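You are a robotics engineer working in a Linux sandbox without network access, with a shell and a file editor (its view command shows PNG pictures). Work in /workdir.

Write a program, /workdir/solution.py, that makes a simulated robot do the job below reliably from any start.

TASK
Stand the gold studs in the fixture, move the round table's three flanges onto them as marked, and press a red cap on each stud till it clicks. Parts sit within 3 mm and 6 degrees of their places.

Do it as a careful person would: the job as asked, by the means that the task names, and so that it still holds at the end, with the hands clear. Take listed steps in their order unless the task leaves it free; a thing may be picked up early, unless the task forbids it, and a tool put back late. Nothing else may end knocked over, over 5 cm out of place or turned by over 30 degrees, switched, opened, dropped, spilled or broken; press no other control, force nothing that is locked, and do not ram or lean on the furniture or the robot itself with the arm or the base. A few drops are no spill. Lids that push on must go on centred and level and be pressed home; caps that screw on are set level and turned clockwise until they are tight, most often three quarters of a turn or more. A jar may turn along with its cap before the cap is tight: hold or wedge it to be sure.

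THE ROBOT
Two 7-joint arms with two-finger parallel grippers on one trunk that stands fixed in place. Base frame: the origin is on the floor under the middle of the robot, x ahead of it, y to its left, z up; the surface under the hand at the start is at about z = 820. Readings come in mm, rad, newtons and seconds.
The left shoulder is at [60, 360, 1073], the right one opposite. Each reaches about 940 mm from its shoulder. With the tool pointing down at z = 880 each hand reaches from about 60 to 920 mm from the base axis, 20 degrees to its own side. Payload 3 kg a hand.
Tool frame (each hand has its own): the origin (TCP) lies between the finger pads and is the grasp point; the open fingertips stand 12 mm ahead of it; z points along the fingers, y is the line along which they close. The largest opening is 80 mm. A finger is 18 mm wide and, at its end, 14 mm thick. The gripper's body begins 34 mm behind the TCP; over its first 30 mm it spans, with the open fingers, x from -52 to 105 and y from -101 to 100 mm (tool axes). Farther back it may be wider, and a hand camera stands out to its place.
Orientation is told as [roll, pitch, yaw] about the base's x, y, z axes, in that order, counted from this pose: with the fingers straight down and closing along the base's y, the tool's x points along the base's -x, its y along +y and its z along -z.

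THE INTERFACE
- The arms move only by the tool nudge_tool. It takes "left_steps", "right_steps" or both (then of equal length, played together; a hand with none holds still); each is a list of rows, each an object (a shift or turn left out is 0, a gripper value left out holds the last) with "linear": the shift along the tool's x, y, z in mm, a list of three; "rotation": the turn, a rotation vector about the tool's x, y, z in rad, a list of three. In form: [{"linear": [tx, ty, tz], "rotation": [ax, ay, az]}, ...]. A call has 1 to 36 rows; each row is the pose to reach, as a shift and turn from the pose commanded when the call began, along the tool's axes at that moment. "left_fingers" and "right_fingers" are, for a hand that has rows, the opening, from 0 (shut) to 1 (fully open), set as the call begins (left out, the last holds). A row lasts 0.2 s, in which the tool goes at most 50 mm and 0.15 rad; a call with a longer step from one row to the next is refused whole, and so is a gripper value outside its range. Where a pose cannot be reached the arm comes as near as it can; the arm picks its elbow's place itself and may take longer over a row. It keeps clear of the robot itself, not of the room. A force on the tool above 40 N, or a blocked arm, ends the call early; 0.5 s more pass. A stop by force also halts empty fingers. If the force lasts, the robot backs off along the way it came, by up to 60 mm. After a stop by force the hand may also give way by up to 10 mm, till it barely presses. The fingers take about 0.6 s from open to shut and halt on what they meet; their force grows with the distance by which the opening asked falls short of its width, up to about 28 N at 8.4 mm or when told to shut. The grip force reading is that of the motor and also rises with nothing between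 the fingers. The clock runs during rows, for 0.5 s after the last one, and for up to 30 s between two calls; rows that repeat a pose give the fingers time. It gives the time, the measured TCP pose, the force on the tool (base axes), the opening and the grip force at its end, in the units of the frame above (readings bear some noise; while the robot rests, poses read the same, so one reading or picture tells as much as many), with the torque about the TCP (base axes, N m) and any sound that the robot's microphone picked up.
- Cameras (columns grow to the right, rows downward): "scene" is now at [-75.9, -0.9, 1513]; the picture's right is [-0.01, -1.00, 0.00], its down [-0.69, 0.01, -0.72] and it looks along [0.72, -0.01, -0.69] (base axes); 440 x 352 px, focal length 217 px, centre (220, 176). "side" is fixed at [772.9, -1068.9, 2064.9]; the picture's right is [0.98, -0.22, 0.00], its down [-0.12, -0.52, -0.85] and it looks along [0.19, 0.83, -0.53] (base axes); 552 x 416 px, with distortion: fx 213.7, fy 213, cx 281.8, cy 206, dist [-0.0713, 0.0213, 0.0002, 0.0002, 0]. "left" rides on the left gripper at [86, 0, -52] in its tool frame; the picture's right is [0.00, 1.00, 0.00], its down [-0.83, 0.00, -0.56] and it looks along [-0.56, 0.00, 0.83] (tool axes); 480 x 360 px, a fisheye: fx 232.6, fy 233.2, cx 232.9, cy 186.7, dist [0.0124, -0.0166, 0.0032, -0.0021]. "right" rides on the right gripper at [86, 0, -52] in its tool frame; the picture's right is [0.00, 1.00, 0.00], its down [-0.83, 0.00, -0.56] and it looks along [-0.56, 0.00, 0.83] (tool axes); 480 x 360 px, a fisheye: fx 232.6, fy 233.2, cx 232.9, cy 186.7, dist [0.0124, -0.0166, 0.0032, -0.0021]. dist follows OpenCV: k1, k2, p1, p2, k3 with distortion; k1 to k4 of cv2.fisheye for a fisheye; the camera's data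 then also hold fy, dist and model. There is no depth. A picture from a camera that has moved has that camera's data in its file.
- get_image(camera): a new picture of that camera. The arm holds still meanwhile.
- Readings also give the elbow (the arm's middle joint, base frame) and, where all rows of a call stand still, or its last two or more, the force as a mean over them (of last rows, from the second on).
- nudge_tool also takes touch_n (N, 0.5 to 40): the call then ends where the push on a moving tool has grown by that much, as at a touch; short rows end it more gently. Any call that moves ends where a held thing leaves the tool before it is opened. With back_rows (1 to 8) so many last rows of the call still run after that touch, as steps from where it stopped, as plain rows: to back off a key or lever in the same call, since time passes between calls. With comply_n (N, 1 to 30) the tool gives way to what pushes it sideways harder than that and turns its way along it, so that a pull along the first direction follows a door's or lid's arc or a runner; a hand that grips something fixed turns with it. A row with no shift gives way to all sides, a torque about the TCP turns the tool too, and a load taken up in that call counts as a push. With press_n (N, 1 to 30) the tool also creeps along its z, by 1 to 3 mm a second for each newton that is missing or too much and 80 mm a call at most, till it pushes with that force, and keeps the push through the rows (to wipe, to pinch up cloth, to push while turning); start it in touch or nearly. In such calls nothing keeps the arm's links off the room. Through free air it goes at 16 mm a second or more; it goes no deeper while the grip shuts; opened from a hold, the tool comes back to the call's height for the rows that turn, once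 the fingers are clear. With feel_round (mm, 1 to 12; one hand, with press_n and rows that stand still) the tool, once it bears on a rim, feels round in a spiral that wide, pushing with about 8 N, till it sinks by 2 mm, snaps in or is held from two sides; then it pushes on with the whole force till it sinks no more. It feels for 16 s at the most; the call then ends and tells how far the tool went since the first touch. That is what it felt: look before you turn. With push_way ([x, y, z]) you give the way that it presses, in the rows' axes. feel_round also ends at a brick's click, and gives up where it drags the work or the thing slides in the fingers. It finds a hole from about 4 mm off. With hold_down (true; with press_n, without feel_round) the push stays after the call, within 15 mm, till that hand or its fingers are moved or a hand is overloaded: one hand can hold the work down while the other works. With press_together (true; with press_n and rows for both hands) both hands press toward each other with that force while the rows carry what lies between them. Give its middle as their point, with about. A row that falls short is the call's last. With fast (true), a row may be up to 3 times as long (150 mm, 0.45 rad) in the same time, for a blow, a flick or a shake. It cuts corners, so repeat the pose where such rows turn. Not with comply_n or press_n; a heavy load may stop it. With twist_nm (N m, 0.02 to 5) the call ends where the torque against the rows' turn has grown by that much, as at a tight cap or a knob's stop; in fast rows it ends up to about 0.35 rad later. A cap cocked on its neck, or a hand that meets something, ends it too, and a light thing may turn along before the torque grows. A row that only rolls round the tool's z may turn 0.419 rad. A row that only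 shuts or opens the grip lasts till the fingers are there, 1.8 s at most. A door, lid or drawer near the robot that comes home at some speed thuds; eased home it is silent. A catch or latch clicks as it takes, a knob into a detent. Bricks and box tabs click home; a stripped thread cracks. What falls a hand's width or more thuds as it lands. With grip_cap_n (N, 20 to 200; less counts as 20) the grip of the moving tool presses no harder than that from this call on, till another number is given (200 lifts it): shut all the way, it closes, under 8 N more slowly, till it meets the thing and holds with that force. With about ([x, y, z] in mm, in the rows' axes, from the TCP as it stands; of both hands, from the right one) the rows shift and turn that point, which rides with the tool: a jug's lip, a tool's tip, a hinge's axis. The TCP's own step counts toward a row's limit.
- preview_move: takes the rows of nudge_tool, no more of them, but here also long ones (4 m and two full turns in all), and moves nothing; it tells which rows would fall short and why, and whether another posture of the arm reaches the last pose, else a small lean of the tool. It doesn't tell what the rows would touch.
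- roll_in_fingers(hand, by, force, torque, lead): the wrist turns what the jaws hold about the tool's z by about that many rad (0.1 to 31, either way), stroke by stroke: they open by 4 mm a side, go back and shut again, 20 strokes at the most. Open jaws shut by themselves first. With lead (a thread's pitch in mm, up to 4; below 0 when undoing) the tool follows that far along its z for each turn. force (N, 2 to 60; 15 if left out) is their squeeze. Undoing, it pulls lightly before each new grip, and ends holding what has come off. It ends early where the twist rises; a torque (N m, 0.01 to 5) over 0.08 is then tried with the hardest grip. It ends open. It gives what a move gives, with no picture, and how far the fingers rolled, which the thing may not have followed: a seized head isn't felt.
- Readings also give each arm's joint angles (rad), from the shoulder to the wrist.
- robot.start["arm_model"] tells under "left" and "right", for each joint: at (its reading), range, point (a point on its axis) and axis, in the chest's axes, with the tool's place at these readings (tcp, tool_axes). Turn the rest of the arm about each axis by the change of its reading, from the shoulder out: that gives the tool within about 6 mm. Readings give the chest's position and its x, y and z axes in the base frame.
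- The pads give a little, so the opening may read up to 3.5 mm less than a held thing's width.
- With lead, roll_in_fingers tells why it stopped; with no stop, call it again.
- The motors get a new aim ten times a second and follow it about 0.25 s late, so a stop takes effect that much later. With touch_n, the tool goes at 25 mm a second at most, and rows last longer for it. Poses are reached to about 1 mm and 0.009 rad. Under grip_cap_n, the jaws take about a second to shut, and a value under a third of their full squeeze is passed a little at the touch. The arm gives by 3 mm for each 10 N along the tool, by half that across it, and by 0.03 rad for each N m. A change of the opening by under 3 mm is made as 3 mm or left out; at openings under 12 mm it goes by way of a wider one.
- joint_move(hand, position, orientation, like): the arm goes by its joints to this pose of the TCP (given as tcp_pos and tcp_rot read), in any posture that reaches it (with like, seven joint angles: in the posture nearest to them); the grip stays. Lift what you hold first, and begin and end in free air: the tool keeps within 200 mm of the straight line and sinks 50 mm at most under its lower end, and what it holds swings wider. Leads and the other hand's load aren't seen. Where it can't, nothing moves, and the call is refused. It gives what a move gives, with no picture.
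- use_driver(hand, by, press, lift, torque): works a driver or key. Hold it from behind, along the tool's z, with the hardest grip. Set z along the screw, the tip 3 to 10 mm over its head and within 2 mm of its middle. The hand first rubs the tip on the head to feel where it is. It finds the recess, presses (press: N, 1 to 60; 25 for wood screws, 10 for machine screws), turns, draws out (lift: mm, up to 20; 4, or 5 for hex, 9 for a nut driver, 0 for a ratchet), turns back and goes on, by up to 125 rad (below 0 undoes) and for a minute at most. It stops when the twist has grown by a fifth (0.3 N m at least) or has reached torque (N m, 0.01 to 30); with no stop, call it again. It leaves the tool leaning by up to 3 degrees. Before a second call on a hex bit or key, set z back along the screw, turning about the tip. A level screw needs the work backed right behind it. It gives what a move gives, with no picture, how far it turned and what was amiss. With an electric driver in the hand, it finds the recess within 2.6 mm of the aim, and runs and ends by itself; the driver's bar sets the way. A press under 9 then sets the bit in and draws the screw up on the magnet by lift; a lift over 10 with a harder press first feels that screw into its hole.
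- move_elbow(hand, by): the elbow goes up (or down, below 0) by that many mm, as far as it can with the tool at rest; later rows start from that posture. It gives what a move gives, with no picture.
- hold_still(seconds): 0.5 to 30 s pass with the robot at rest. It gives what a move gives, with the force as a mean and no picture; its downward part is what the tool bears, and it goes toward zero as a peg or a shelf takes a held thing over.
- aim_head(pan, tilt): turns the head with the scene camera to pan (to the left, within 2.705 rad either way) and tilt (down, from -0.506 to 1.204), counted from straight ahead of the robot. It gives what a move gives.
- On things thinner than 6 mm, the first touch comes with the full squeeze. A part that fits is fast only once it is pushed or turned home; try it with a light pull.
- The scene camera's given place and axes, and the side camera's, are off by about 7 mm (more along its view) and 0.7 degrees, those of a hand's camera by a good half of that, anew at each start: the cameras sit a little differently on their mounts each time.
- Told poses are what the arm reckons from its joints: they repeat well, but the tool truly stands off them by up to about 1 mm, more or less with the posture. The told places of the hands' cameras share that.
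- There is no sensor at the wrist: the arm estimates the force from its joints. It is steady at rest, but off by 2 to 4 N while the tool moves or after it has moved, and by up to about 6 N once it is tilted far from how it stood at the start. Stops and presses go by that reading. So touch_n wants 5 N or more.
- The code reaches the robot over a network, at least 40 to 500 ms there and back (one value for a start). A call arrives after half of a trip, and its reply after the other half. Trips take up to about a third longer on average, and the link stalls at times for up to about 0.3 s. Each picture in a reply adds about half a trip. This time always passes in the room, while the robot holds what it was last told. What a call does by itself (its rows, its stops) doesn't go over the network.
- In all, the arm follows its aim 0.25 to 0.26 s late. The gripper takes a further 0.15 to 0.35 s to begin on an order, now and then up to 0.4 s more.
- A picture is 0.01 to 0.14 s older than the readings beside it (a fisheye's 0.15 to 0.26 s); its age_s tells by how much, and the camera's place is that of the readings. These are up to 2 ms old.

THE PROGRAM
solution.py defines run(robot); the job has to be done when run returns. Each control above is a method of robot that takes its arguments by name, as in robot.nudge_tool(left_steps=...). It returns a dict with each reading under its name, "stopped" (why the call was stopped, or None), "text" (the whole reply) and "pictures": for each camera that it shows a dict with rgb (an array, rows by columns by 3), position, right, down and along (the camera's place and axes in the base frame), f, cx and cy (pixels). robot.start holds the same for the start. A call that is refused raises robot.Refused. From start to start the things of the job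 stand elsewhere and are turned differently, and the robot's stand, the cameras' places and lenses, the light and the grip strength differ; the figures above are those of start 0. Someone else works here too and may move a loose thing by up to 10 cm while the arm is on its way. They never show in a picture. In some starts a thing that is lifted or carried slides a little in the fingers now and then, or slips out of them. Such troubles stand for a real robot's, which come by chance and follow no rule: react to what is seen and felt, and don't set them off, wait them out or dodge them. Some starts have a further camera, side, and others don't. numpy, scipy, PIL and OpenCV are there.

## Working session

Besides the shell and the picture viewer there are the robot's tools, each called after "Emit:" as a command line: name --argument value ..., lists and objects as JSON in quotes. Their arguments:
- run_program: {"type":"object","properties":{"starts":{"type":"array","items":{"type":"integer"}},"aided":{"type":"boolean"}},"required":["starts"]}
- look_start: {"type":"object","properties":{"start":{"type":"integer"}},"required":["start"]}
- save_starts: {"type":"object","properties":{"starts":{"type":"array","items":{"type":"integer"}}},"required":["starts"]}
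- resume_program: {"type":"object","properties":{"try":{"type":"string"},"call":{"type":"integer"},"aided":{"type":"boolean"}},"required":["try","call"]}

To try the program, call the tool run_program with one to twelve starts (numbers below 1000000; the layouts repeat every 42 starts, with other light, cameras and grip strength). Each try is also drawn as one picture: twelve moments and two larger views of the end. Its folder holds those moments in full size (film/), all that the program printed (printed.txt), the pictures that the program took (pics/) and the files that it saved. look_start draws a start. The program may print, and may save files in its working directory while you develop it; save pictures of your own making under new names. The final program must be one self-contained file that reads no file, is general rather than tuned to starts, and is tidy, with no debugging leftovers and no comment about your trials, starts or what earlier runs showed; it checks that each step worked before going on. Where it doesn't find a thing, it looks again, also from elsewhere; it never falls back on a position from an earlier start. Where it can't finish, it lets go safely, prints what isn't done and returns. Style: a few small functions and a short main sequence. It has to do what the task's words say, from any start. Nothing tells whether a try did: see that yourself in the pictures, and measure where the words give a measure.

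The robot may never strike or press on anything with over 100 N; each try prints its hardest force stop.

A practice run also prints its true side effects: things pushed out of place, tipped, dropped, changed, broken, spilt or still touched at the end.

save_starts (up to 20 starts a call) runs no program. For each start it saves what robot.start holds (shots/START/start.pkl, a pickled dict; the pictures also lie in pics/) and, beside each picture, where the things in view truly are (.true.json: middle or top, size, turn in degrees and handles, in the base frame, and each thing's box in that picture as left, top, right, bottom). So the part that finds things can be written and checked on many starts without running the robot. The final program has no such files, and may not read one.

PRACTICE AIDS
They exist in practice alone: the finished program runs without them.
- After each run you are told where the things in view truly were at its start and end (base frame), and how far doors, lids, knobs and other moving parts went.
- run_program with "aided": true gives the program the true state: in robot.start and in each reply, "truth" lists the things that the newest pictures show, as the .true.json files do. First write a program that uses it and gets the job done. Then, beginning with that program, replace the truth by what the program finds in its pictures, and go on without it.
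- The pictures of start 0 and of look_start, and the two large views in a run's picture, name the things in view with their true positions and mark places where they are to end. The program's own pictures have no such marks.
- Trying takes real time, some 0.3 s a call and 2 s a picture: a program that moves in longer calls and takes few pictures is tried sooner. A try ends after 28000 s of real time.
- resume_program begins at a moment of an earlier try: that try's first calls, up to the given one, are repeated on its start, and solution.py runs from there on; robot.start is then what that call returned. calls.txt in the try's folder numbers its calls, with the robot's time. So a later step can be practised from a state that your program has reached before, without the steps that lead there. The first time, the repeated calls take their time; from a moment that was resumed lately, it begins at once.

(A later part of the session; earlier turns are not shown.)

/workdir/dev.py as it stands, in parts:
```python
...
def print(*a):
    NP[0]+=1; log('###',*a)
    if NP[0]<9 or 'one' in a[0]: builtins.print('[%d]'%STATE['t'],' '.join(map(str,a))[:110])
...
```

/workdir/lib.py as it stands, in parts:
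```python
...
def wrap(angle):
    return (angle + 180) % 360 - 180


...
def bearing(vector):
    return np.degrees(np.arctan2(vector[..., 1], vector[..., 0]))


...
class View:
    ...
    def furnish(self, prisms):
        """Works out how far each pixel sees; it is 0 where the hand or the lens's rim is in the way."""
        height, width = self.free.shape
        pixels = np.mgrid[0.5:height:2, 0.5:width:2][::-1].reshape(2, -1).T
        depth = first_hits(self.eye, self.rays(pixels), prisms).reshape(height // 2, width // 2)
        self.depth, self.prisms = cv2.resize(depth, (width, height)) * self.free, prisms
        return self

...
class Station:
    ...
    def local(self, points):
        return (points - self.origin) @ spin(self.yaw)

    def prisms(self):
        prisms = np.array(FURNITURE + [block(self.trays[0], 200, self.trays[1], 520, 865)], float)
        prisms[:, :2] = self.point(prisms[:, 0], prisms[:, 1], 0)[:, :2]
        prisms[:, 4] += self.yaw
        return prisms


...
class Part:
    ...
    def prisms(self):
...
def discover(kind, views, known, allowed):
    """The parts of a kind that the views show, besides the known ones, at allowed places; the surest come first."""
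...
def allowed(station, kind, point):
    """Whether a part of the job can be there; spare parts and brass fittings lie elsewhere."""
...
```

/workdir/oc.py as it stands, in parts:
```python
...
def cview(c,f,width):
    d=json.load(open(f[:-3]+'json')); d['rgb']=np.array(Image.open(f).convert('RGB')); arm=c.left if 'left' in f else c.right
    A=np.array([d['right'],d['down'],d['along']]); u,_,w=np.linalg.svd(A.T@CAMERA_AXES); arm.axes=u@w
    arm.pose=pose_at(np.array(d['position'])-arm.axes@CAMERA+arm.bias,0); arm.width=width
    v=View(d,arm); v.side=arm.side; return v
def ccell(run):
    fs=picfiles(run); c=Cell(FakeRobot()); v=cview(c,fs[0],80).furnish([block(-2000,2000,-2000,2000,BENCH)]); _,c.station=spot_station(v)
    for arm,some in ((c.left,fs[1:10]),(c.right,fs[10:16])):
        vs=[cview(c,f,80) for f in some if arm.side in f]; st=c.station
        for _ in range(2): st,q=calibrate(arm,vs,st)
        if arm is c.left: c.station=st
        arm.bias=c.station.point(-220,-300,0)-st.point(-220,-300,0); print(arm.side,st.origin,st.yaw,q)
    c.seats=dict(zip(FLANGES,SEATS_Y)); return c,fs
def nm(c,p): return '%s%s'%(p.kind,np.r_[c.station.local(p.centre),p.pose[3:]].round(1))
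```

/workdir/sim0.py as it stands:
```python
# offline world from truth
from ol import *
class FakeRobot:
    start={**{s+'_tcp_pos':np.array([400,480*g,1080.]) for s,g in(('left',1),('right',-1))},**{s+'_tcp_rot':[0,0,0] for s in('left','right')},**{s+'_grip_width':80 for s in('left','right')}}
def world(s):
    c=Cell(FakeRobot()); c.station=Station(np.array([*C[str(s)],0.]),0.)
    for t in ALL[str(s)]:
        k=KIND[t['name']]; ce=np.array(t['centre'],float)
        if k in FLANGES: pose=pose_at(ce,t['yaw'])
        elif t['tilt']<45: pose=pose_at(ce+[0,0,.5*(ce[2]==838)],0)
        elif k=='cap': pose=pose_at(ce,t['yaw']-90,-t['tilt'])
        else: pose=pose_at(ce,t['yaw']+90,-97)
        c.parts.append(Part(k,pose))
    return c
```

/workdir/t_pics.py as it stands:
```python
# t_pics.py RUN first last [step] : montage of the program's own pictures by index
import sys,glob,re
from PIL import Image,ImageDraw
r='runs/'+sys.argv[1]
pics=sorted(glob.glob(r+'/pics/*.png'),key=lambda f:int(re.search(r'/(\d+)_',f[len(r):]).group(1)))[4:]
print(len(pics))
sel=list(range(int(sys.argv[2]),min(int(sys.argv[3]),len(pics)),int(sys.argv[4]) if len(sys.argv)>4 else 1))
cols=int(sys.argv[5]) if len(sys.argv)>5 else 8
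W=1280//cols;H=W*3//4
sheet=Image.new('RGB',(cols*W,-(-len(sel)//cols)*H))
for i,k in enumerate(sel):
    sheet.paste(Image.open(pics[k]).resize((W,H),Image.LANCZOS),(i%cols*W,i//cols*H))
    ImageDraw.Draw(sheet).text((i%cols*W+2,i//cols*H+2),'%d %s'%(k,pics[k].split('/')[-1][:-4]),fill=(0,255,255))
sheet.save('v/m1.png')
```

View /workdir/v/m1.png

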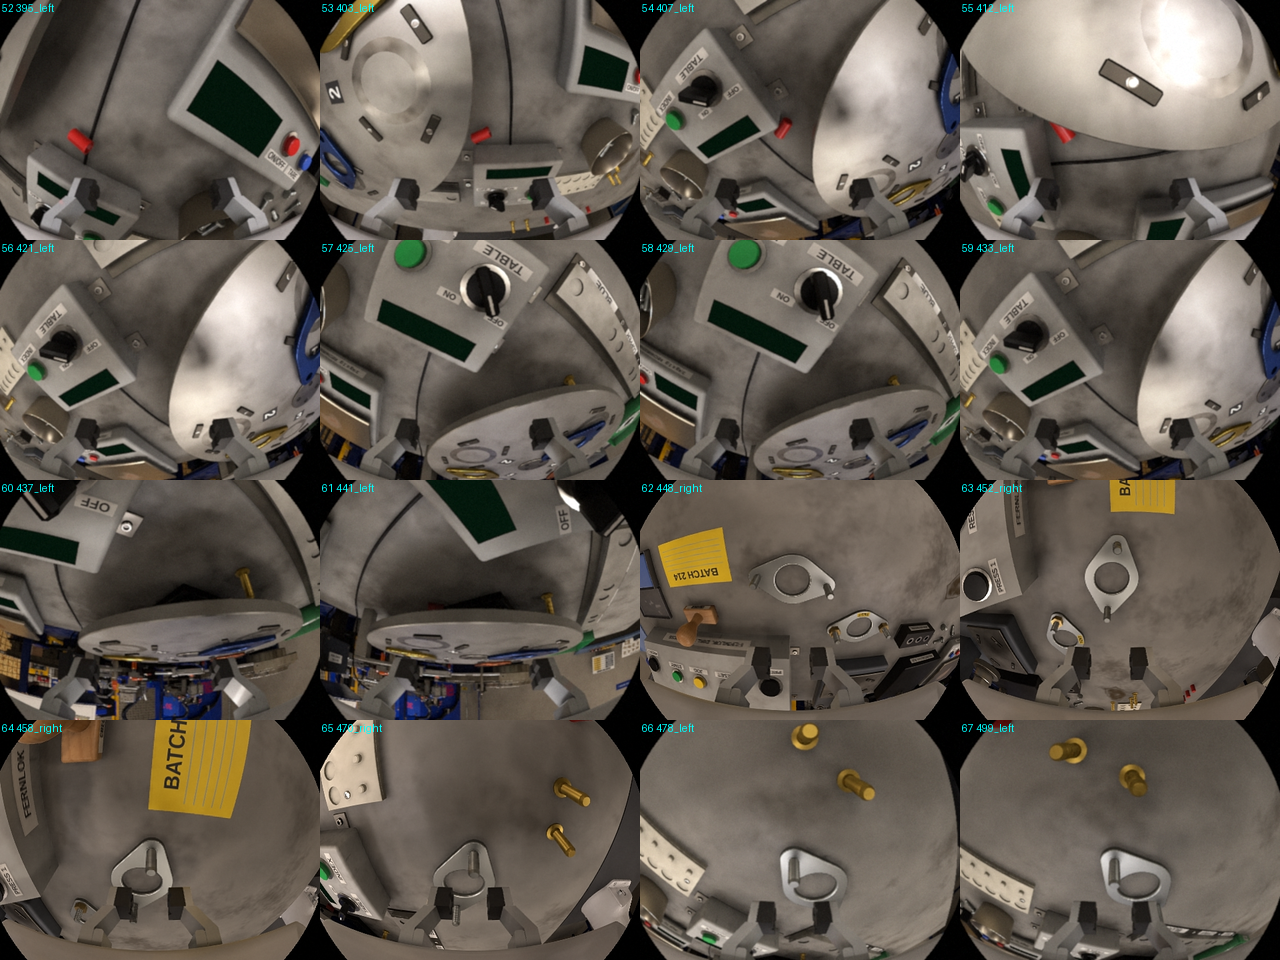

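```bash
cd /workdir && cat src/g_look.py src/h_grip.py src/i_put.py
```

```text
# ---------------------------------------------------------------- looking

NEEDED = {"brass": 1, "copper": 1, "blue": 1, "stud": 6, "cap": 6}
HEIGHTS = {"stud": 851.0, "cap": 860.0, **dict.fromkeys(FLANGES, 839.0)}
WORK_AREA = ((-515, -275, -900, 515), (-275, -100, -760, 515), (-100, -20, -630, 220), (-20, 130, -280, 220))
SURVEY = {      # place in the station, yaw, elevation and distance of each picture
    "left": [(-250, 30, 830, 75, 55, 200), (-230, 20, 840, 0, 68, 200), (-30, 80, 895, 20, 60, 200),
             (-30, -80, 895, -30, 60, 200), (-110, 0, 895, -170, 85, 200), (-235, -120, 840, -90, 58, 200),
             (-150, 5, 830, -2, 30, 215), (-143, -46, 830, 18, 30, 215), (-124, -84, 830, 34, 30, 215)],
    "right": [(-240, -270, 830, 0, 65, 220), (-105, -270, 830, 90, 75, 230), (-110, -330, 830, 175, 72, 220),
              (-160, -520, 830, 175, 72, 220), (-240, -500, 830, 0, 65, 220), (-170, -420, 830, -70, 65, 230)]}


def look(cell, arm):
    return arm.look().furnish(cell.station.prisms())


def look_at(cell, arms, target, yaw=None, elevation=55, distance=190, earlier=()):
    """A picture of the target from about the given direction, away from the earlier views; None if there is none."""
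    turn, slope, pitch = combinations(np.arange(-180, 180, 30), np.unique([elevation, 22, 32, 45, 65]), np.arange(-30, 46, 15))
    yaws = turn + (yaw or 0)
    ways = UP * np.sin(np.radians(slope))[:, None] - heading(yaws) * np.cos(np.radians(slope))[:, None]
    poses = pose_at(target + distance * ways, yaws, pitch)
    poses[:, :3] -= tool_axes(poses) @ CAMERA
    good = (slope - pitch >= 40) & (slope - pitch <= 88) & (first_hits(target, ways, widened(cell.station.prisms(), 3)) > distance)
    for view in earlier:
        good &= ways @ unit(view.eye - target) < 0.9
    good[good] = clear(hand_skin(max(arm.width for arm in arms)), poses[good], cell.obstacles(), 8)
    costs = 2 * abs(slope - elevation) + 0.5 * abs(pitch) + abs(turn) * (yaw is not None)
    option = cell.begin((arm, [pose]) for arm, pose, _ in cell.ranked(arms, poses[good], costs[good]))
    return option and look(cell, option[0])


def allowed(station, kind, point):
    """Whether a part of the job can be there; spare parts and brass fittings lie elsewhere."""
    x, y, z = station.local(point)
    if np.hypot(x, y) < TABLE_RADIUS and z > 880:
        return kind in FLANGES
    return (z < 895 and any(x0 < x < x1 and y0 < y < y1 for x0, x1, y0, y1 in WORK_AREA)
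            and (x < station.trays[0] + 10 or y < station.trays[1] + 10) and gap(point, station.prisms()[:-1]) > -4)


def review(cell, views):
    """Brings what is known of the parts up to date with the views."""
    for part in cell.all(*NEEDED):
        near = [view for view in best_views(views, part.kind, part.centre) if norm(view.eye - part.centre) < 270]
        if near and not covered(cell, part) and part.support(near)[0] > 0.7:
            part.fit(near, free=True)
            part.settle(near)
            if part.glimpsed or not part.shows_in(near):
                cell.parts.remove(part)
    for kind in lacking(cell):
        found = list(seated(cell, kind, views))
        found += discover(kind, views, cell.parts + found, lambda *place: allowed(cell.station, *place))
        cell.parts += found[:NEEDED[kind] - len(cell.all(kind))]


def places(cell, kind):
    """Where the middles of the parts of a kind are to end."""
    ys = [cell.seats[kind]] if kind in FLANGES else [y + end for y in SEATS_Y for end in (46, -46)]
    return cell.station.point(FIXTURE_X, np.array(ys), HEIGHTS[kind])


def seated(cell, kind, views):
    """The parts of a kind that the views show at their places in the fixture, besides the known ones."""
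    for place in places(cell, kind):
        part, near = Part(kind, pose_at(place, cell.station.yaw + 90)), best_views(views, kind, place)
        if len(near) > 1 and all(norm(place - other.centre) > 20 for other in cell.all(kind)):
            part.fit(near, free=True)
            if part.shows_in(near) and norm(part.centre - place) < 6:
                yield part


def covered(cell, part):
    """Whether a stud has a flange or a cap on it."""
    return part.kind == "stud" and any(
        other.centre[2] > BAR_TOP and norm(other.centre[:2] - part.centre[:2]) < (50 if other.flat else 5)
        for other in cell.all("cap", *FLANGES))


def lacking(cell):
    return [kind for kind, count in NEEDED.items() if len(cell.all(kind)) < count]


def look_round(cell, target, count=2):
    views = []
    for _ in range(count):
        views += filter(None, [look_at(cell, cell.arms, target, earlier=views)])
    review(cell, views)
    return views


def take_pictures(cell, arm):
    views = [look_at(cell, [arm], cell.station.point(x, y, z), *direction) for x, y, z, *direction in SURVEY[arm.side]]
    return [view for view in views if view]


def find_station(cell):
    """Finds the station roughly, from high above; also gives the picture."""
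    cell.park(cell.right)
    for x, y in ((480, 180), (560, 60), (480, 300), (420, 60)):
        cell.left.move(pose_at([x, y, 1150], 0))
        view = cell.left.look().furnish([block(-2000, 2000, -2000, 2000, BENCH)])
        score, station = spot_station(view)
        if score > 0.35:
            return station, view
    raise Trouble("the fixture was not found")


def lettering(word):
    """A word as it looks on a label, at two pixels a millimetre."""
    ink = cv2.putText(np.zeros((80, 400), np.uint8), word.upper(), (10, 60), cv2.FONT_HERSHEY_SIMPLEX, 2, 255, 7)
    x, y, width, height = cv2.boundingRect(ink)
    ink = cv2.resize(ink[y:y + height, x:x + width], (20 * len(word), 21), interpolation=cv2.INTER_AREA)
    return cv2.GaussianBlur(np.pad(-ink.astype(np.float32), [(0, 0), (66 - 10 * len(word),) * 2]), (0, 0), 1)


def read_labels(station, views):
    """Which flange each seat of the fixture is marked for: the seat's y for each kind."""
    scores = {}
    for y, kind in product(SEATS_Y, FLANGES):
        label = station.point(np.arange(-262, -277, -0.5)[:, None], y + np.arange(36, -36, -0.5), 824.4)
        plans = (view.sample("light", label) for view in views)
        scores[kind, y] = max((cv2.matchTemplate(plan, lettering(kind), cv2.TM_CCOEFF_NORMED).max()
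                               for plan in plans if np.isfinite(plan).all()), default=0)
    return dict(max((list(zip(FLANGES, ys)) for ys in permutations(SEATS_Y)), key=lambda pairs: sum(map(scores.get, pairs))))


def measure_trays(station, view):
    """The green tray stands a little differently each time."""
    x, y = combinations(np.arange(-360, -150, 3), np.arange(180, 360, 3))
    green = view.sample("green", station.point(x, y, 826)[None], hiding=False)[0] > 0.5
    if green.sum() > 300:
        station.trays = np.percentile(x[green], 1) - 8, max(np.percentile(y[green], 1) - 4, 214)


def survey(cell):
    """Measures the station and both cameras, reads the labels, and finds the parts."""
    (cell.station, overview), views = find_station(cell), []
    for arm in cell.arms:
        pictures, station = take_pictures(cell, arm), cell.station
        for _ in range(3):
            station, share = calibrate(arm, pictures, station)
            if share > 0.75:
                break
        else:
            raise Trouble("the station was not made out")
        if arm is cell.left:
            cell.station = station
        arm.bias = cell.station.point(-220, -300, 0) - station.point(-220, -300, 0)
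        arm.pose[:3] += arm.bias
        for view in pictures:
            view.tcp = view.tcp + arm.bias
            view.remount(arm.mount)
        views += [view.furnish(cell.station.prisms()) for view in pictures]
    overview.remount(cell.left.mount)
    measure_trays(cell.station, overview)
    cell.seats = read_labels(cell.station, views)
    review(cell, views)
    search(cell, views)


def unseen(cell, place, views):
    """Whether a lacking part could be at the place without showing well in any of the views."""
    return any(allowed(cell.station, kind, place) and all(norm(view.eye - place) > 250 for view in best_views(views, kind, place))
               for kind in lacking(cell))


def search(cell, views=()):
    """Looks for lacking parts at the places that the views do not show well, the nearest first."""
    x, y = combinations(np.arange(-490, 130, 25), np.arange(-890, 515, 25))
    floor = cell.station.point(x, y, 843 - 14 * (abs(x - FIXTURE_X) > 25))
    top = cell.station.point(*ring(115, 8)[:, :2].T, TABLE_TOP + 6)
    places = np.vstack([top, floor[gap(floor, cell.station.prisms()) > 0]])
    likely = cell.station.point(-180, -150, 830) if cell.focus is None else cell.focus
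    while lacking(cell):
        places = [place for place in places if unseen(cell, place, views)]
        if not places:
            raise Trouble(f"not all parts were found ({', '.join(lacking(cell))})")
        nearest = min(places, key=lambda place: norm(place - likely))
        places, views = [place for place in places if norm(place - nearest) > 30], look_round(cell, nearest)


def take_stock(cell):
    """Finds the lacking parts, and has a good look at those that were only glimpsed."""
    search(cell)
    for centre in [part.centre for part in cell.parts if part.glimpsed]:
        look_round(cell, centre, 3)
    for part in cell.parts:
        part.glimpsed = False
    search(cell)


# ---------------------------------------------------------------- gripping

PITCHES = (0, 6, -6, 12, -12, 17, 22, -24, -33, 30, 38, 45, 53)
TIPPING_PITCH = -30
RAKE_HOLDS = combinations(np.arange(-180, 180, 15), (0, 18, 35, 45, 53))      # the hand's turn and pitch


def tip_drop(pitch):
    """How far the fingers' lowest corner is below the TCP."""
    return 12.5 * np.cos(np.radians(pitch)) + 9 * abs(np.sin(np.radians(pitch)))


def grips(anchor, width, span, yaws, pitches, depths, slides=(0,), cost=0):
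    """Ways to pinch a line through the anchor: rows of pose, width and cost.

    The line reaches span[0] along the yaw and span[1] up, both ways. The fingers end at a depth below the anchor, and
    the anchor is a slide ahead of the TCP. Grips that get little of the line between the pads cost more."""
    yaw, pitch, depth, slide = combinations(yaws, pitches, depths, slides)
    poses = pose_at(anchor - heading(yaw) * slide[:, None] + UP * (tip_drop(pitch) - depth)[:, None], yaw, pitch)
    line = (span[0] * heading(yaw) + span[1] * UP)[:, None] * np.linspace(-1, 1, 25)[:, None]
    x, _, z = np.moveaxis((anchor + line - poses[:, None, :3]) @ tool_axes(poses), -1, 0)
    held = np.minimum(np.mean((abs(x) < 8.5) & (z > -7) & (z < 11), 1) * 2 * max(span), 16)
    costs = cost + 0.3 * abs(pitch) + 2 * (16 - held) + 0.5 * abs(slide) + abs(depth - depths[0])
    return np.c_[poses, np.full(len(yaw), width), costs][held > 5]


def top_grips(part):
    """Grips straight from above on a standing stud or cap."""
    return grips(part.centre, DIAMETER[part.kind], (0, 12), np.arange(0, 360 * part.standing, 15), [0], [3.5])


def tipping_grips(part):
    """Grips from which the wrist can tip a lying part onto its foot, or lay down a cap that is upside down."""
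    yaws, slide = ([part.pose[3]], 6 if part.kind == "cap" else 9) if part.lying else (np.arange(0, 360, 30), 2)
    return grips(part.centre, DIAMETER[part.kind], (12, 0), yaws, [TIPPING_PITCH], [5.7], [slide], cost=-70)


def wall_grips(part, angles=(90, 270), sides=(-90,), pitches=(0,)):
    """Grips on a flange with one finger in its middle hole, at angles from its long axis; it tapers toward its ends."""
    rows = []
    for angle in angles:
        slant = abs(angle % 180 - 90)
        taper = np.radians(max(slant - 29, 0))
        width = np.round(min((35.5 + 9 * np.sin(taper)) / np.cos(taper), 59) - 18.8)
        anchor, = placed((18.8 + width / 2) * heading([-angle + 180]) - 3 * UP, part.pose)
        yaws = bearing(anchor - part.centre) - np.array(sides)
        for depths, cost in (((6, 5.3, 4.7) + (9, 12) * int(part.leaning), 0), ([3.5], 40)):
            rows.append(grips(anchor, width, (9, 0), yaws, pitches, depths, cost=cost + 0.4 * slant + 70 * taper))
            rows[-1][:, -1] += 80 * (slant < 10) * (abs(rows[-1][:, 4]) > 13)      # a pitched hand holds the wall's middle badly
    return np.vstack(rows)


def rake_hands(rakes, turns, pitches):
    """Poses of a hand that holds the rake by its rear stud; with no turn, the fingers point along the rake."""
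    return pose_at(placed(np.array([[46, 0, -21]]), rakes)[..., 0, :], rakes[..., 3] + 180 + turns, pitches)


def rake_grips(rake, turns, pitches, costs=0):
    """Grips on either stud of the rake."""
    ends = rake.pose, pose_at(rake.centre, rake.pose[3] + 180, *-rake.pose[4:])
    hands = np.vstack([rake_hands(end, turns, pitches) for end in ends])
    return np.c_[hands, np.full(len(hands), 10), costs + np.tile(0.2 * pitches + 10 * (abs(turns) < 25), 2)]


def any_grips(part):
    """All grips by which a part can be carried; a slanting one turns a lying part as the fingers shut."""
    if part.kind == "rake":
        return rake_grips(part, *RAKE_HOLDS)
    if part.flat:
        return wall_grips(part, np.r_[0, 41:140:7, 180, 221:320:7], (90, -90), PITCHES)
    rows = [] if part.standing else [tipping_grips(part)]
    if not part.lying:
        return np.vstack(rows + [grips(part.centre, DIAMETER[part.kind], (0, 12), np.arange(0, 360, 10), PITCHES,
                                       (3.5, -3, -9, 10), (0, 4, -4, 8, -8))])
    for slant in np.arange(-82.5, 91, 7.5):
        across = 2 * abs((part.points() - part.centre) @ heading(part.pose[3] + slant + 90)).max()
        most = 6 if 35 < abs(slant) < 72 else 9     # gripped by its corners, a part shoots out from the pads' edge
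        rows.append(grips(part.centre, np.ceil(across / 2) * 2 if slant else DIAMETER[part.kind], (11 - abs(slant) / 22, 0),
                          part.pose[3] + slant + np.r_[0, 180], PITCHES, (5.7, 4.3, 3), np.arange(-most, most + 1, 3),
                          cost=min(abs(slant), 110 - abs(slant))))
    shallow = grips(part.centre + 4 * UP, rows[-1][0, -2], (5, 0), part.pose[3] + np.r_[90, 270], PITCHES, (3.5, 2), cost=60)
    return np.vstack(rows + [shallow])


def way_in(cell, goal, opening, prisms, load=np.zeros((0, 3)), load_prisms=()):
    """A path from high up, by a point close by, to the goal, that is free for the hand and for the load; or None."""
    back, least, hand = heading(goal[3]) * np.sign(goal[4]), min(room(load, goal, load_prisms), 0.5) - 0.3, hand_skin(opening)
    for slope in np.radians([90, 78, 62, 45, 28] if goal[4] else [90]):
        near = shifted(goal, 42 * (UP * np.sin(slope) + back * np.cos(slope)))
        poses = trace([goal, near, shifted(near, 60 * UP)], 4)
        if (clear(hand, poses, prisms, 0.9).all() and clear(load, poses, load_prisms, least).all()
                and clear(hand, poses[poses[:, 2] > near[2] - 1], cell.obstacles()).all()):
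            return [shifted(near, 45 * UP), near, goal]
    return None


def approaches(cell, part, rows, arms, margin):
    """The grips that keep the margin to all sides, the best first: arm, path, opening and the width to expect."""
    others = cell.obstacles(part)
    prisms = widened(others if part.kind in FLANGES else cell.obstacles(), margin - 0.9)
    poses, (widths, costs) = np.tile(rows[:, :-2], (2, 1)), np.tile(rows[:, -2:], (2, 1)).T
    snug = np.arange(len(poses)) >= len(rows)
    openings, costs = widths + np.where(snug, max(3 + 2 * margin, 3.5), 15), costs + 12 * snug + 30 * cell.repeats(poses)
    free = np.zeros(len(poses), bool)
    for width, opening in set(zip(widths, openings)):
        some = np.flatnonzero((widths == width) & (openings == opening))
        some = some[clear(hand_skin(opening), poses[some], prisms, 0.9)]
        free[some] = clear(hand_skin(width)[:2 * len(FINGER)], poses[some], widened(others, min(margin, 0)), 0.9)
    best = np.flatnonzero(free)[np.argsort(costs[free])[:4000]]
    tight = ~clear(hand_skin(20), poses[best], widened(others[1:], margin + 3), 0.9)
    for arm, pose, k in cell.ranked(arms, poses[best], costs[best] + 20 * tight)[:300]:
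        load, opening = (part.points() - pose[:3]) @ tool_axes(pose), openings[best[k]]
        path = way_in(cell, pose, opening, prisms, load, widened(others, min(margin - 2.4, 0)))
        if path:
            yield arm, path, opening, widths[best[k]]


def plain_grips(part):
    return wall_grips(part) if part.flat else top_grips(part)


def at_hand(cell, part):
    """Whether the left hand can take the part from above, well away from the fixture and the round table."""
    x, y, z = cell.station.local(part.centre)
    return ((x < -310 or y < -320) and z < 860 and not part.leaning
            and any(approaches(cell, part, plain_grips(part), [cell.left], 3)))


def confirm(cell, part, view):
    """Fits a part to a close view of it, unless it is hidden there or leans; raises Trouble if it is not in its place."""
    if part.support([view])[0] > 0.4 and not part.leaning:
        part.fit([view])
        if not part.shows_in([view]):
            cell.parts.remove(part)
            raise Trouble(f"a {part.kind} is not where it was")
        part.orient(view)


def close_in(cell, part, plans):
    """Goes near the part by the best of the plans (arm, path, opening, ...) and looks at it; plans anew if it is off.

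    Gives the plan and a last small correction for it, or None if there is no plan."""
    for lenience in (1, 1.3, 1.8, 2.4):
        plan = cell.begin(plans())
        if not plan:
            return None
        (arm, (_, near, goal, *_), opening, *_), planned, cell.focus = plan, part.pose, part.centre
        if opening != arm.opening:
            arm.fingers(opening)
        arm.move(near)
        confirm(cell, part, look(cell, arm))
        turn = part.pose[3] - planned[3]
        shift = part.centre + spin(turn) @ (goal - planned)[:3] - goal[:3]
        if max(norm(shift) / 2.2, abs(turn) / (1.5 if part is cell.rake else 8)) < lenience and part.pose[4] == planned[4]:
            return *plan, shift
    raise Trouble(f"a {part.kind} was not made out")


def pick(cell, part, choices, arms, margin=2.4):
    """Picks the part up by the best of the grips that `choices` gives; the arm that has it, or None if none can."""
    plan = close_in(cell, part, lambda: approaches(cell, part, choices(part), arms, margin))
    if plan:
        arm, path, _, width, shift = plan
        grasp(cell, arm, part, shifted(path[-1], shift), width)
    return plan and arm


def grasp(cell, arm, part, goal, width):
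    cell.tried.append(goal)
    with arm.visit(goal, step=3.5):
        if norm(arm.pose[:3] - goal[:3]) > 3.8:
            raise Trouble(f"the hand met something on its way to a {part.kind}")
        opening = arm.opening
        arm.fingers(0)
        if not DIAMETER.get(part.kind, min(width, 17)) - 4 < arm.width < width + 2.5:
            arm.fingers(opening)
            raise Trouble(f"the fingers missed a {part.kind}")
        if not part.flat and arm.width < DIAMETER[part.kind] + 2:
            part.pose[3] += wrap(2 * (goal[3] - part.pose[3])) / 2 if part.lying else goal[3] - part.pose[3]
        cell.parts.remove(part)
        arm.take(part)


# ---------------------------------------------------------------- putting down

def resting(arm, centres, yaws, pitch):
    """Poses of the hand that set the held part on the bench at these places."""
    poses = pose_at(centres, yaws, pitch)
    poses[:, :2] -= (arm.carried(poses) - poses)[:, :2]
    lowest = min(placed(arm.load(), poses[0])[:, 2].min() + 0.6, placed(hand_skin(0), poses[0])[:, 2].min() - 1.2)
    return shifted(poses, (BENCH - lowest) * UP)


def release(cell, arm):
    part = arm.held
    part.pose, arm.held, cell.focus = arm.carried(arm.pose), None, arm.pose[:3]
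    arm.fingers(min(arm.width + 15, 80))
    cell.parts.append(part)
    return part


def handy(cell, arm, pose):
    """Whether the held part, set down from this pose, can be gripped for its next step."""
    part = Part(arm.held.kind, arm.carried(pose))
    part.pose[5] = 0
    if part.flat or part.standing:
        part.pose[4] = 0
        return part.kind == "rake" or at_hand(cell, part)
    return any(approaches(cell, part, tipping_grips(part), cell.arms, 4))


def put_down(cell, arm, poses, costs):
    """Sets the held part down from the best free and handy one of the poses, and checks that it rests there."""
    prisms, skin = widened(cell.obstacles()[1:], 4), np.vstack([hand_skin(arm.width + 15), arm.load()])
    free = room(skin, poses, prisms, 2) > 1
    poses = [pose for _, pose, _ in cell.ranked([arm], poses[free], costs[free])]
    poses = chain((pose for pose in poses[:150] if handy(cell, arm, pose)), poses)
    paths = (way_in(cell, pose, arm.width + 15, prisms, arm.load(), prisms) for pose in poses)
    option = cell.begin((arm, path[1:]) for path in paths if path)
    if not option:
        raise Trouble(f"there is no place for a {arm.held.kind}")
    with arm.visit(option[1][-1], step=3.5, force=6):
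        part = release(cell, arm)
    part.pose[4:] = LYING[part.kind] if part.lying else 0, 0
    part.pose[2] += BENCH - part.points()[:, 2].min()
    confirm(cell, part, look(cell, arm))


def tipped_pitch(arm):
    """The pitch at which the hand sets its part down: on its foot, if the grip allows that."""
    part, pitch = arm.carried(arm.pose), arm.pose[4]
    if arm.held.flat or abs(pitch - TIPPING_PITCH) > 1.5 or abs(part[4]) < 45:
        return pitch
    if abs(part[4]) > 135:
        return pitch + 83
    return min(pitch - part[4] - 7, 60) if part[4] < 0 and abs(wrap(arm.grip[3])) < 25 else pitch


def set_aside(cell, arm):
    """Puts the held part on the free bench before the fixture: standing ones in rows, others in the open."""
    x, y, yaws = combinations([-430, -385, -340], np.arange(-720, 350, 22), np.arange(0, 360, 30))
    places, kind = cell.station.point(x, y, 830), arm.held.kind
    poses = resting(arm, places, yaws, tipped_pitch(arm))
    parts, space = arm.carried(poses), gap(places, cell.obstacles()[1:], 130)
    distance = norm((places - arm.held.centre)[:, :2], axis=1)
    costs, strain = 0.03 * distance + 30 * (distance < 50), cell.left.strain(pose_at(places, -70))
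    if arm.held.flat:
        costs += strain + 0.8 * (130 - space) + (kind == "rake") * 0.1 * abs(places[:, 1])
    elif abs(parts[0, 4]) < 45:
        costs += strain + 0.6 * (x + 430) + 500 * (space < 33)
    else:
        next_grips = pose_at(places + 6 * UP, parts[:, 3], TIPPING_PITCH)
        blocked = ~clear(hand_skin(30), next_grips, cell.obstacles()[1:], 5)
        costs += 0.4 * (130 - space) + 12 * (x < -400) + 80 * blocked + np.minimum(*(other.strain(next_grips) for other in cell.arms))
    put_down(cell, arm, poses, costs)


def tidy(cell, part, margin=2.4):
    """Brings a part to the free bench, or one step nearer to standing there; tells whether it could be gripped."""
    arm = pick(cell, part, any_grips, cell.arms, margin)
    if arm:
        set_aside(cell, arm)
    return bool(arm)
```

```bash
cd /workdir && export OPENBLAS_NUM_THREADS=1 && cat > t_459.py <<'EOF'
from oc import *
import pickle
c,fs=ccell('042_start459566')
def views(ks,w=80): return [cview(c,fs[k],w).furnish(c.station.prisms()) for k in ks]
for ks in ([11,12,52],[53,54,55],[60,61]):
    vs=views(ks)
    f=discover('cap',vs,[],lambda *p: allowed(c.station,*p))
    print(ks,[nm(c,p) for p in f])
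for k in range(52,111):
    v=cview(c,fs[k],80); arm=c.left if v.side=='left' else c.right
    ax=arm.axes; yaw=bearing(ax[:,1])-90; pitch=np.degrees(np.arctan2(ax[2,0],-ax[2,2]))
    print(k,v.side,c.station.local(arm.pose[:3]).round(0),round(wrap(yaw)),round(pitch),end=' | ')
print(c.station.origin,c.station.yaw)
EOF
python t_459.py; python t_pics.py 042_start459566 66 111 1 8
```

```text
left [814.56 373.81   0.  ] -0.08958176951310676 0.9346608587429994
right [816.04 374.93   0.  ] -0.0237311018647744 0.9629186602870813
[11, 12, 52] ['cap[ -83.6 -229.2  830.5   87.3  -77.2    0. ]', 'cap[-281.6 -227.8  827.   213.2  -90.     0. ]', 'cap[-211.   -61.7  831.3   94.7  -90.     0. ]', 'cap[-264.  -176.1  827.   138.6  -90.     0. ]', 'cap[-136.7 -558.5  827.   112.4  -90.     0. ]', 'cap[-293.1 -496.3  827.    97.   -90.     0. ]']
[53, 54, 55] ['cap[ -91.9 -198.7  827.   299.3  -90.     0. ]']
[60, 61] ['cap[   9.8 -103.1  827.   314.   -90.     0. ]']
52 left [ -63. -298.  884.] -150 16 | 53 left [ -60. -190.  936.] 180 0 | 54 left [-103. -177.  935.] -30 0 | 55 left [ -45. -227.  884.] -90 16 | 56 left [-112. -168.  932.] -30 0 | 57 left [-113. -191.  931.] 30 0 | 58 left [-110. -201.  933.] 30 0 | 59 left [-110. -179.  933.] -30 0 | 60 left [-117. -145.  927.] 30 -30 | 61 left [ -95. -168.  929.] 60 -30 | 62 right [-179. -940.  952.] 0 0 | 63 right [-180. -938.  953.] 90 0 | 64 right [-186. -985.  886.] 97 0 | 65 right [-349. -281.  885.] 90 0 | 66 left [-352. -280.  886.] 45 0 | 67 left [-362. -277.  886.] 30 -1 | 68 left [-192.   13.  941.] 30 0 | 69 left [-191.   34.  943.] -30 0 | 70 left [-215.  -46.  868.] 180 35 | 71 left [-174.  100.  942.] -90 0 | 72 left [-195.   88.  943.] -30 0 | 73 left [-198.   84.  887.] -30 -33 | 74 left [-438.  297.  891.] -30 -33 |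 75 left [-361. -276.  886.] -24 0 | 76 left [-387. -239.  887.] 0 0 | 77 left [-385. -238.  886.] 15 0 | 78 left [-326. -325.  884.] 30 0 | 79 left [-328. -325.  886.] 44 0 | 80 left [-381. -389.  886.] -30 -1 | 81 left [-299. -345.  886.] -151 0 | 82 left [-377. -392.  886.] -43 35 | 83 left [-386. -247.  884.] -60 35 | 84 left [-384. -247.  886.] 163 0 | 85 left [-383. -245.  886.] -65 18 | 86 left [-294. -227.  886.] -33 0 | 87 left [-295. -378.  884.] -30 0 | 88 left [-383. -402.  886.] -74 45 | 89 left [-363. -276.  885.] -30 45 | 90 left [-315. -197.  886.] -15 18 | 91 left [-396. -170.  885.] 30 18 | 92 left [-374. -259.  886.] 29 18 | 93 left [-384. -248.  885.] -90 18 | 94 left [-385. -244.  886.] 43 18 | 95 left [-340. -410.  887.] -30 18 | 96 left [-337. -501.  886.] -116 0 | 97 left [-338. -409.  886.] -106 0 | 98 left [-328. -436.  944.] -120 0 | 99 left [-317. -455.  944.] 180 0 | 100 left [-337. -454.  952.] 30 0 | 101 left [-339. -401.  914.] -90 0 | 102 left [-339. -502.  886.] -29 0 | 103 left [-339. -325.  888.] -30 0 | 104 left [-341. -234.  885.] 15 18 | 105 left [-306. -424.  886.] -30 18 | 106 right [-374. -488.  886.] -61 45 | 107 right [-330. -281.  885.] 0 44 | 108 right [-327. -281.  886.] -29 18 | 109 right [-351. -191.  885.] 134 18 | 110 right [-198. -986.  886.] -73 18 | [814.56 373.81   0.  ] -0.08958176951310676
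111
```

View /workdir/v/m1.png

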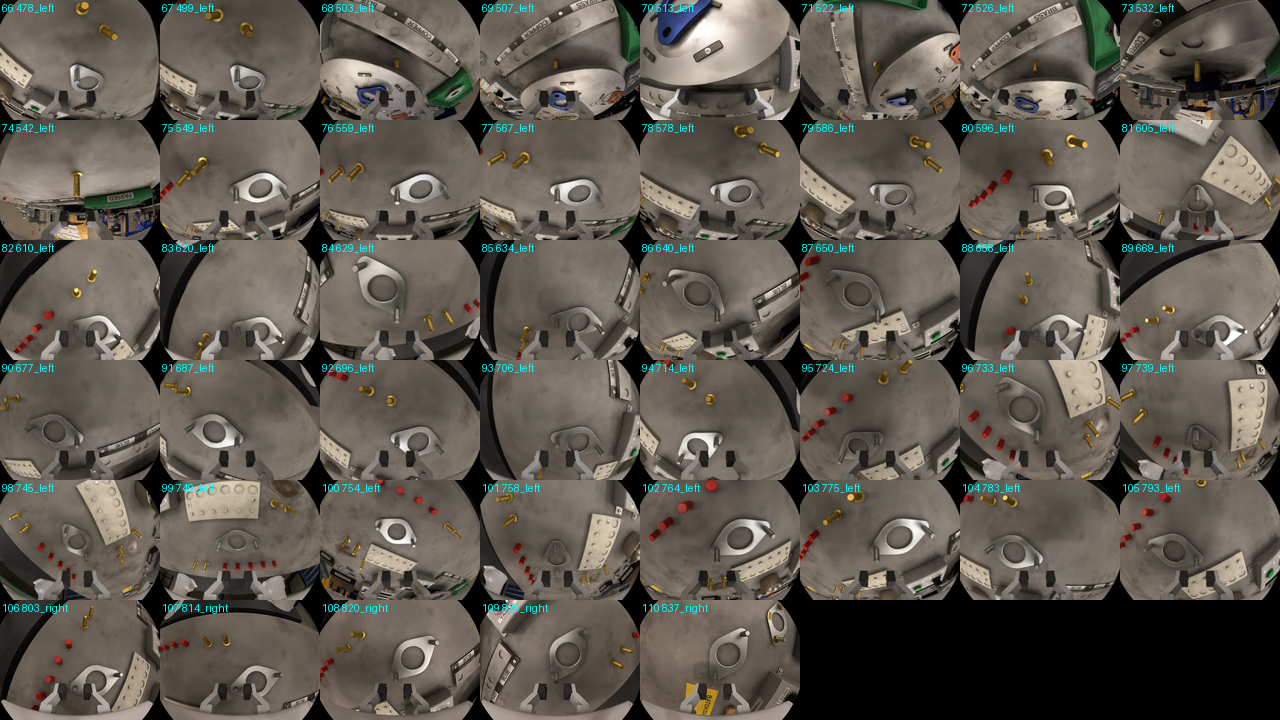

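```bash
cd /workdir && export OPENBLAS_NUM_THREADS=1 && cat sim0.py | head -60; ls *.py
```

```text
# offline world from truth
from ol import *
class FakeRobot:
    start={**{s+'_tcp_pos':np.array([400,480*g,1080.]) for s,g in(('left',1),('right',-1))},**{s+'_tcp_rot':[0,0,0] for s in('left','right')},**{s+'_grip_width':80 for s in('left','right')}}
def world(s):
    c=Cell(FakeRobot()); c.station=Station(np.array([*C[str(s)],0.]),0.)
    for t in ALL[str(s)]:
        k=KIND[t['name']]; ce=np.array(t['centre'],float)
        if k in FLANGES: pose=pose_at(ce,t['yaw'])
        elif t['tilt']<45: pose=pose_at(ce+[0,0,.5*(ce[2]==838)],0)
        elif k=='cap': pose=pose_at(ce,t['yaw']-90,-t['tilt'])
        else: pose=pose_at(ce,t['yaw']+90,-97)
        c.parts.append(Part(k,pose))
    return c
ba.py
base.py
build.py
cam.py
dev.py
ed.py
lib.py
mont.py
oc.py
off.py
ol.py
orth.py
orth2.py
sim0.py
solution.py
st.py
t1.py
t_459.py
t_ba.py
t_blk.py
t_cal.py
t_cap.py
t_cfg.py
t_chaos.py
t_det.py
t_drop.py
t_end.py
t_end2.py
t_fg.py
t_fine.py
t_fl.py
t_flg.py
t_fs.py
t_fs2.py
t_fs3.py
t_gather.py
t_gr.py
t_grasp.py
t_hist.py
t_lab.py
t_map.py
t_map2.py
t_map3.py
t_pics.py
t_probe.py
t_pt.py
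t_put.py
t_rev.py
t_rk.py
t_rk2.py
t_rt.py
t_sheet.py
t_show.py
t_sl.py
t_spot.py
t_st.py
t_stats.py
t_steep.py
t_survey.py
t_x.py
t_y.py
up.py
wire.py
```

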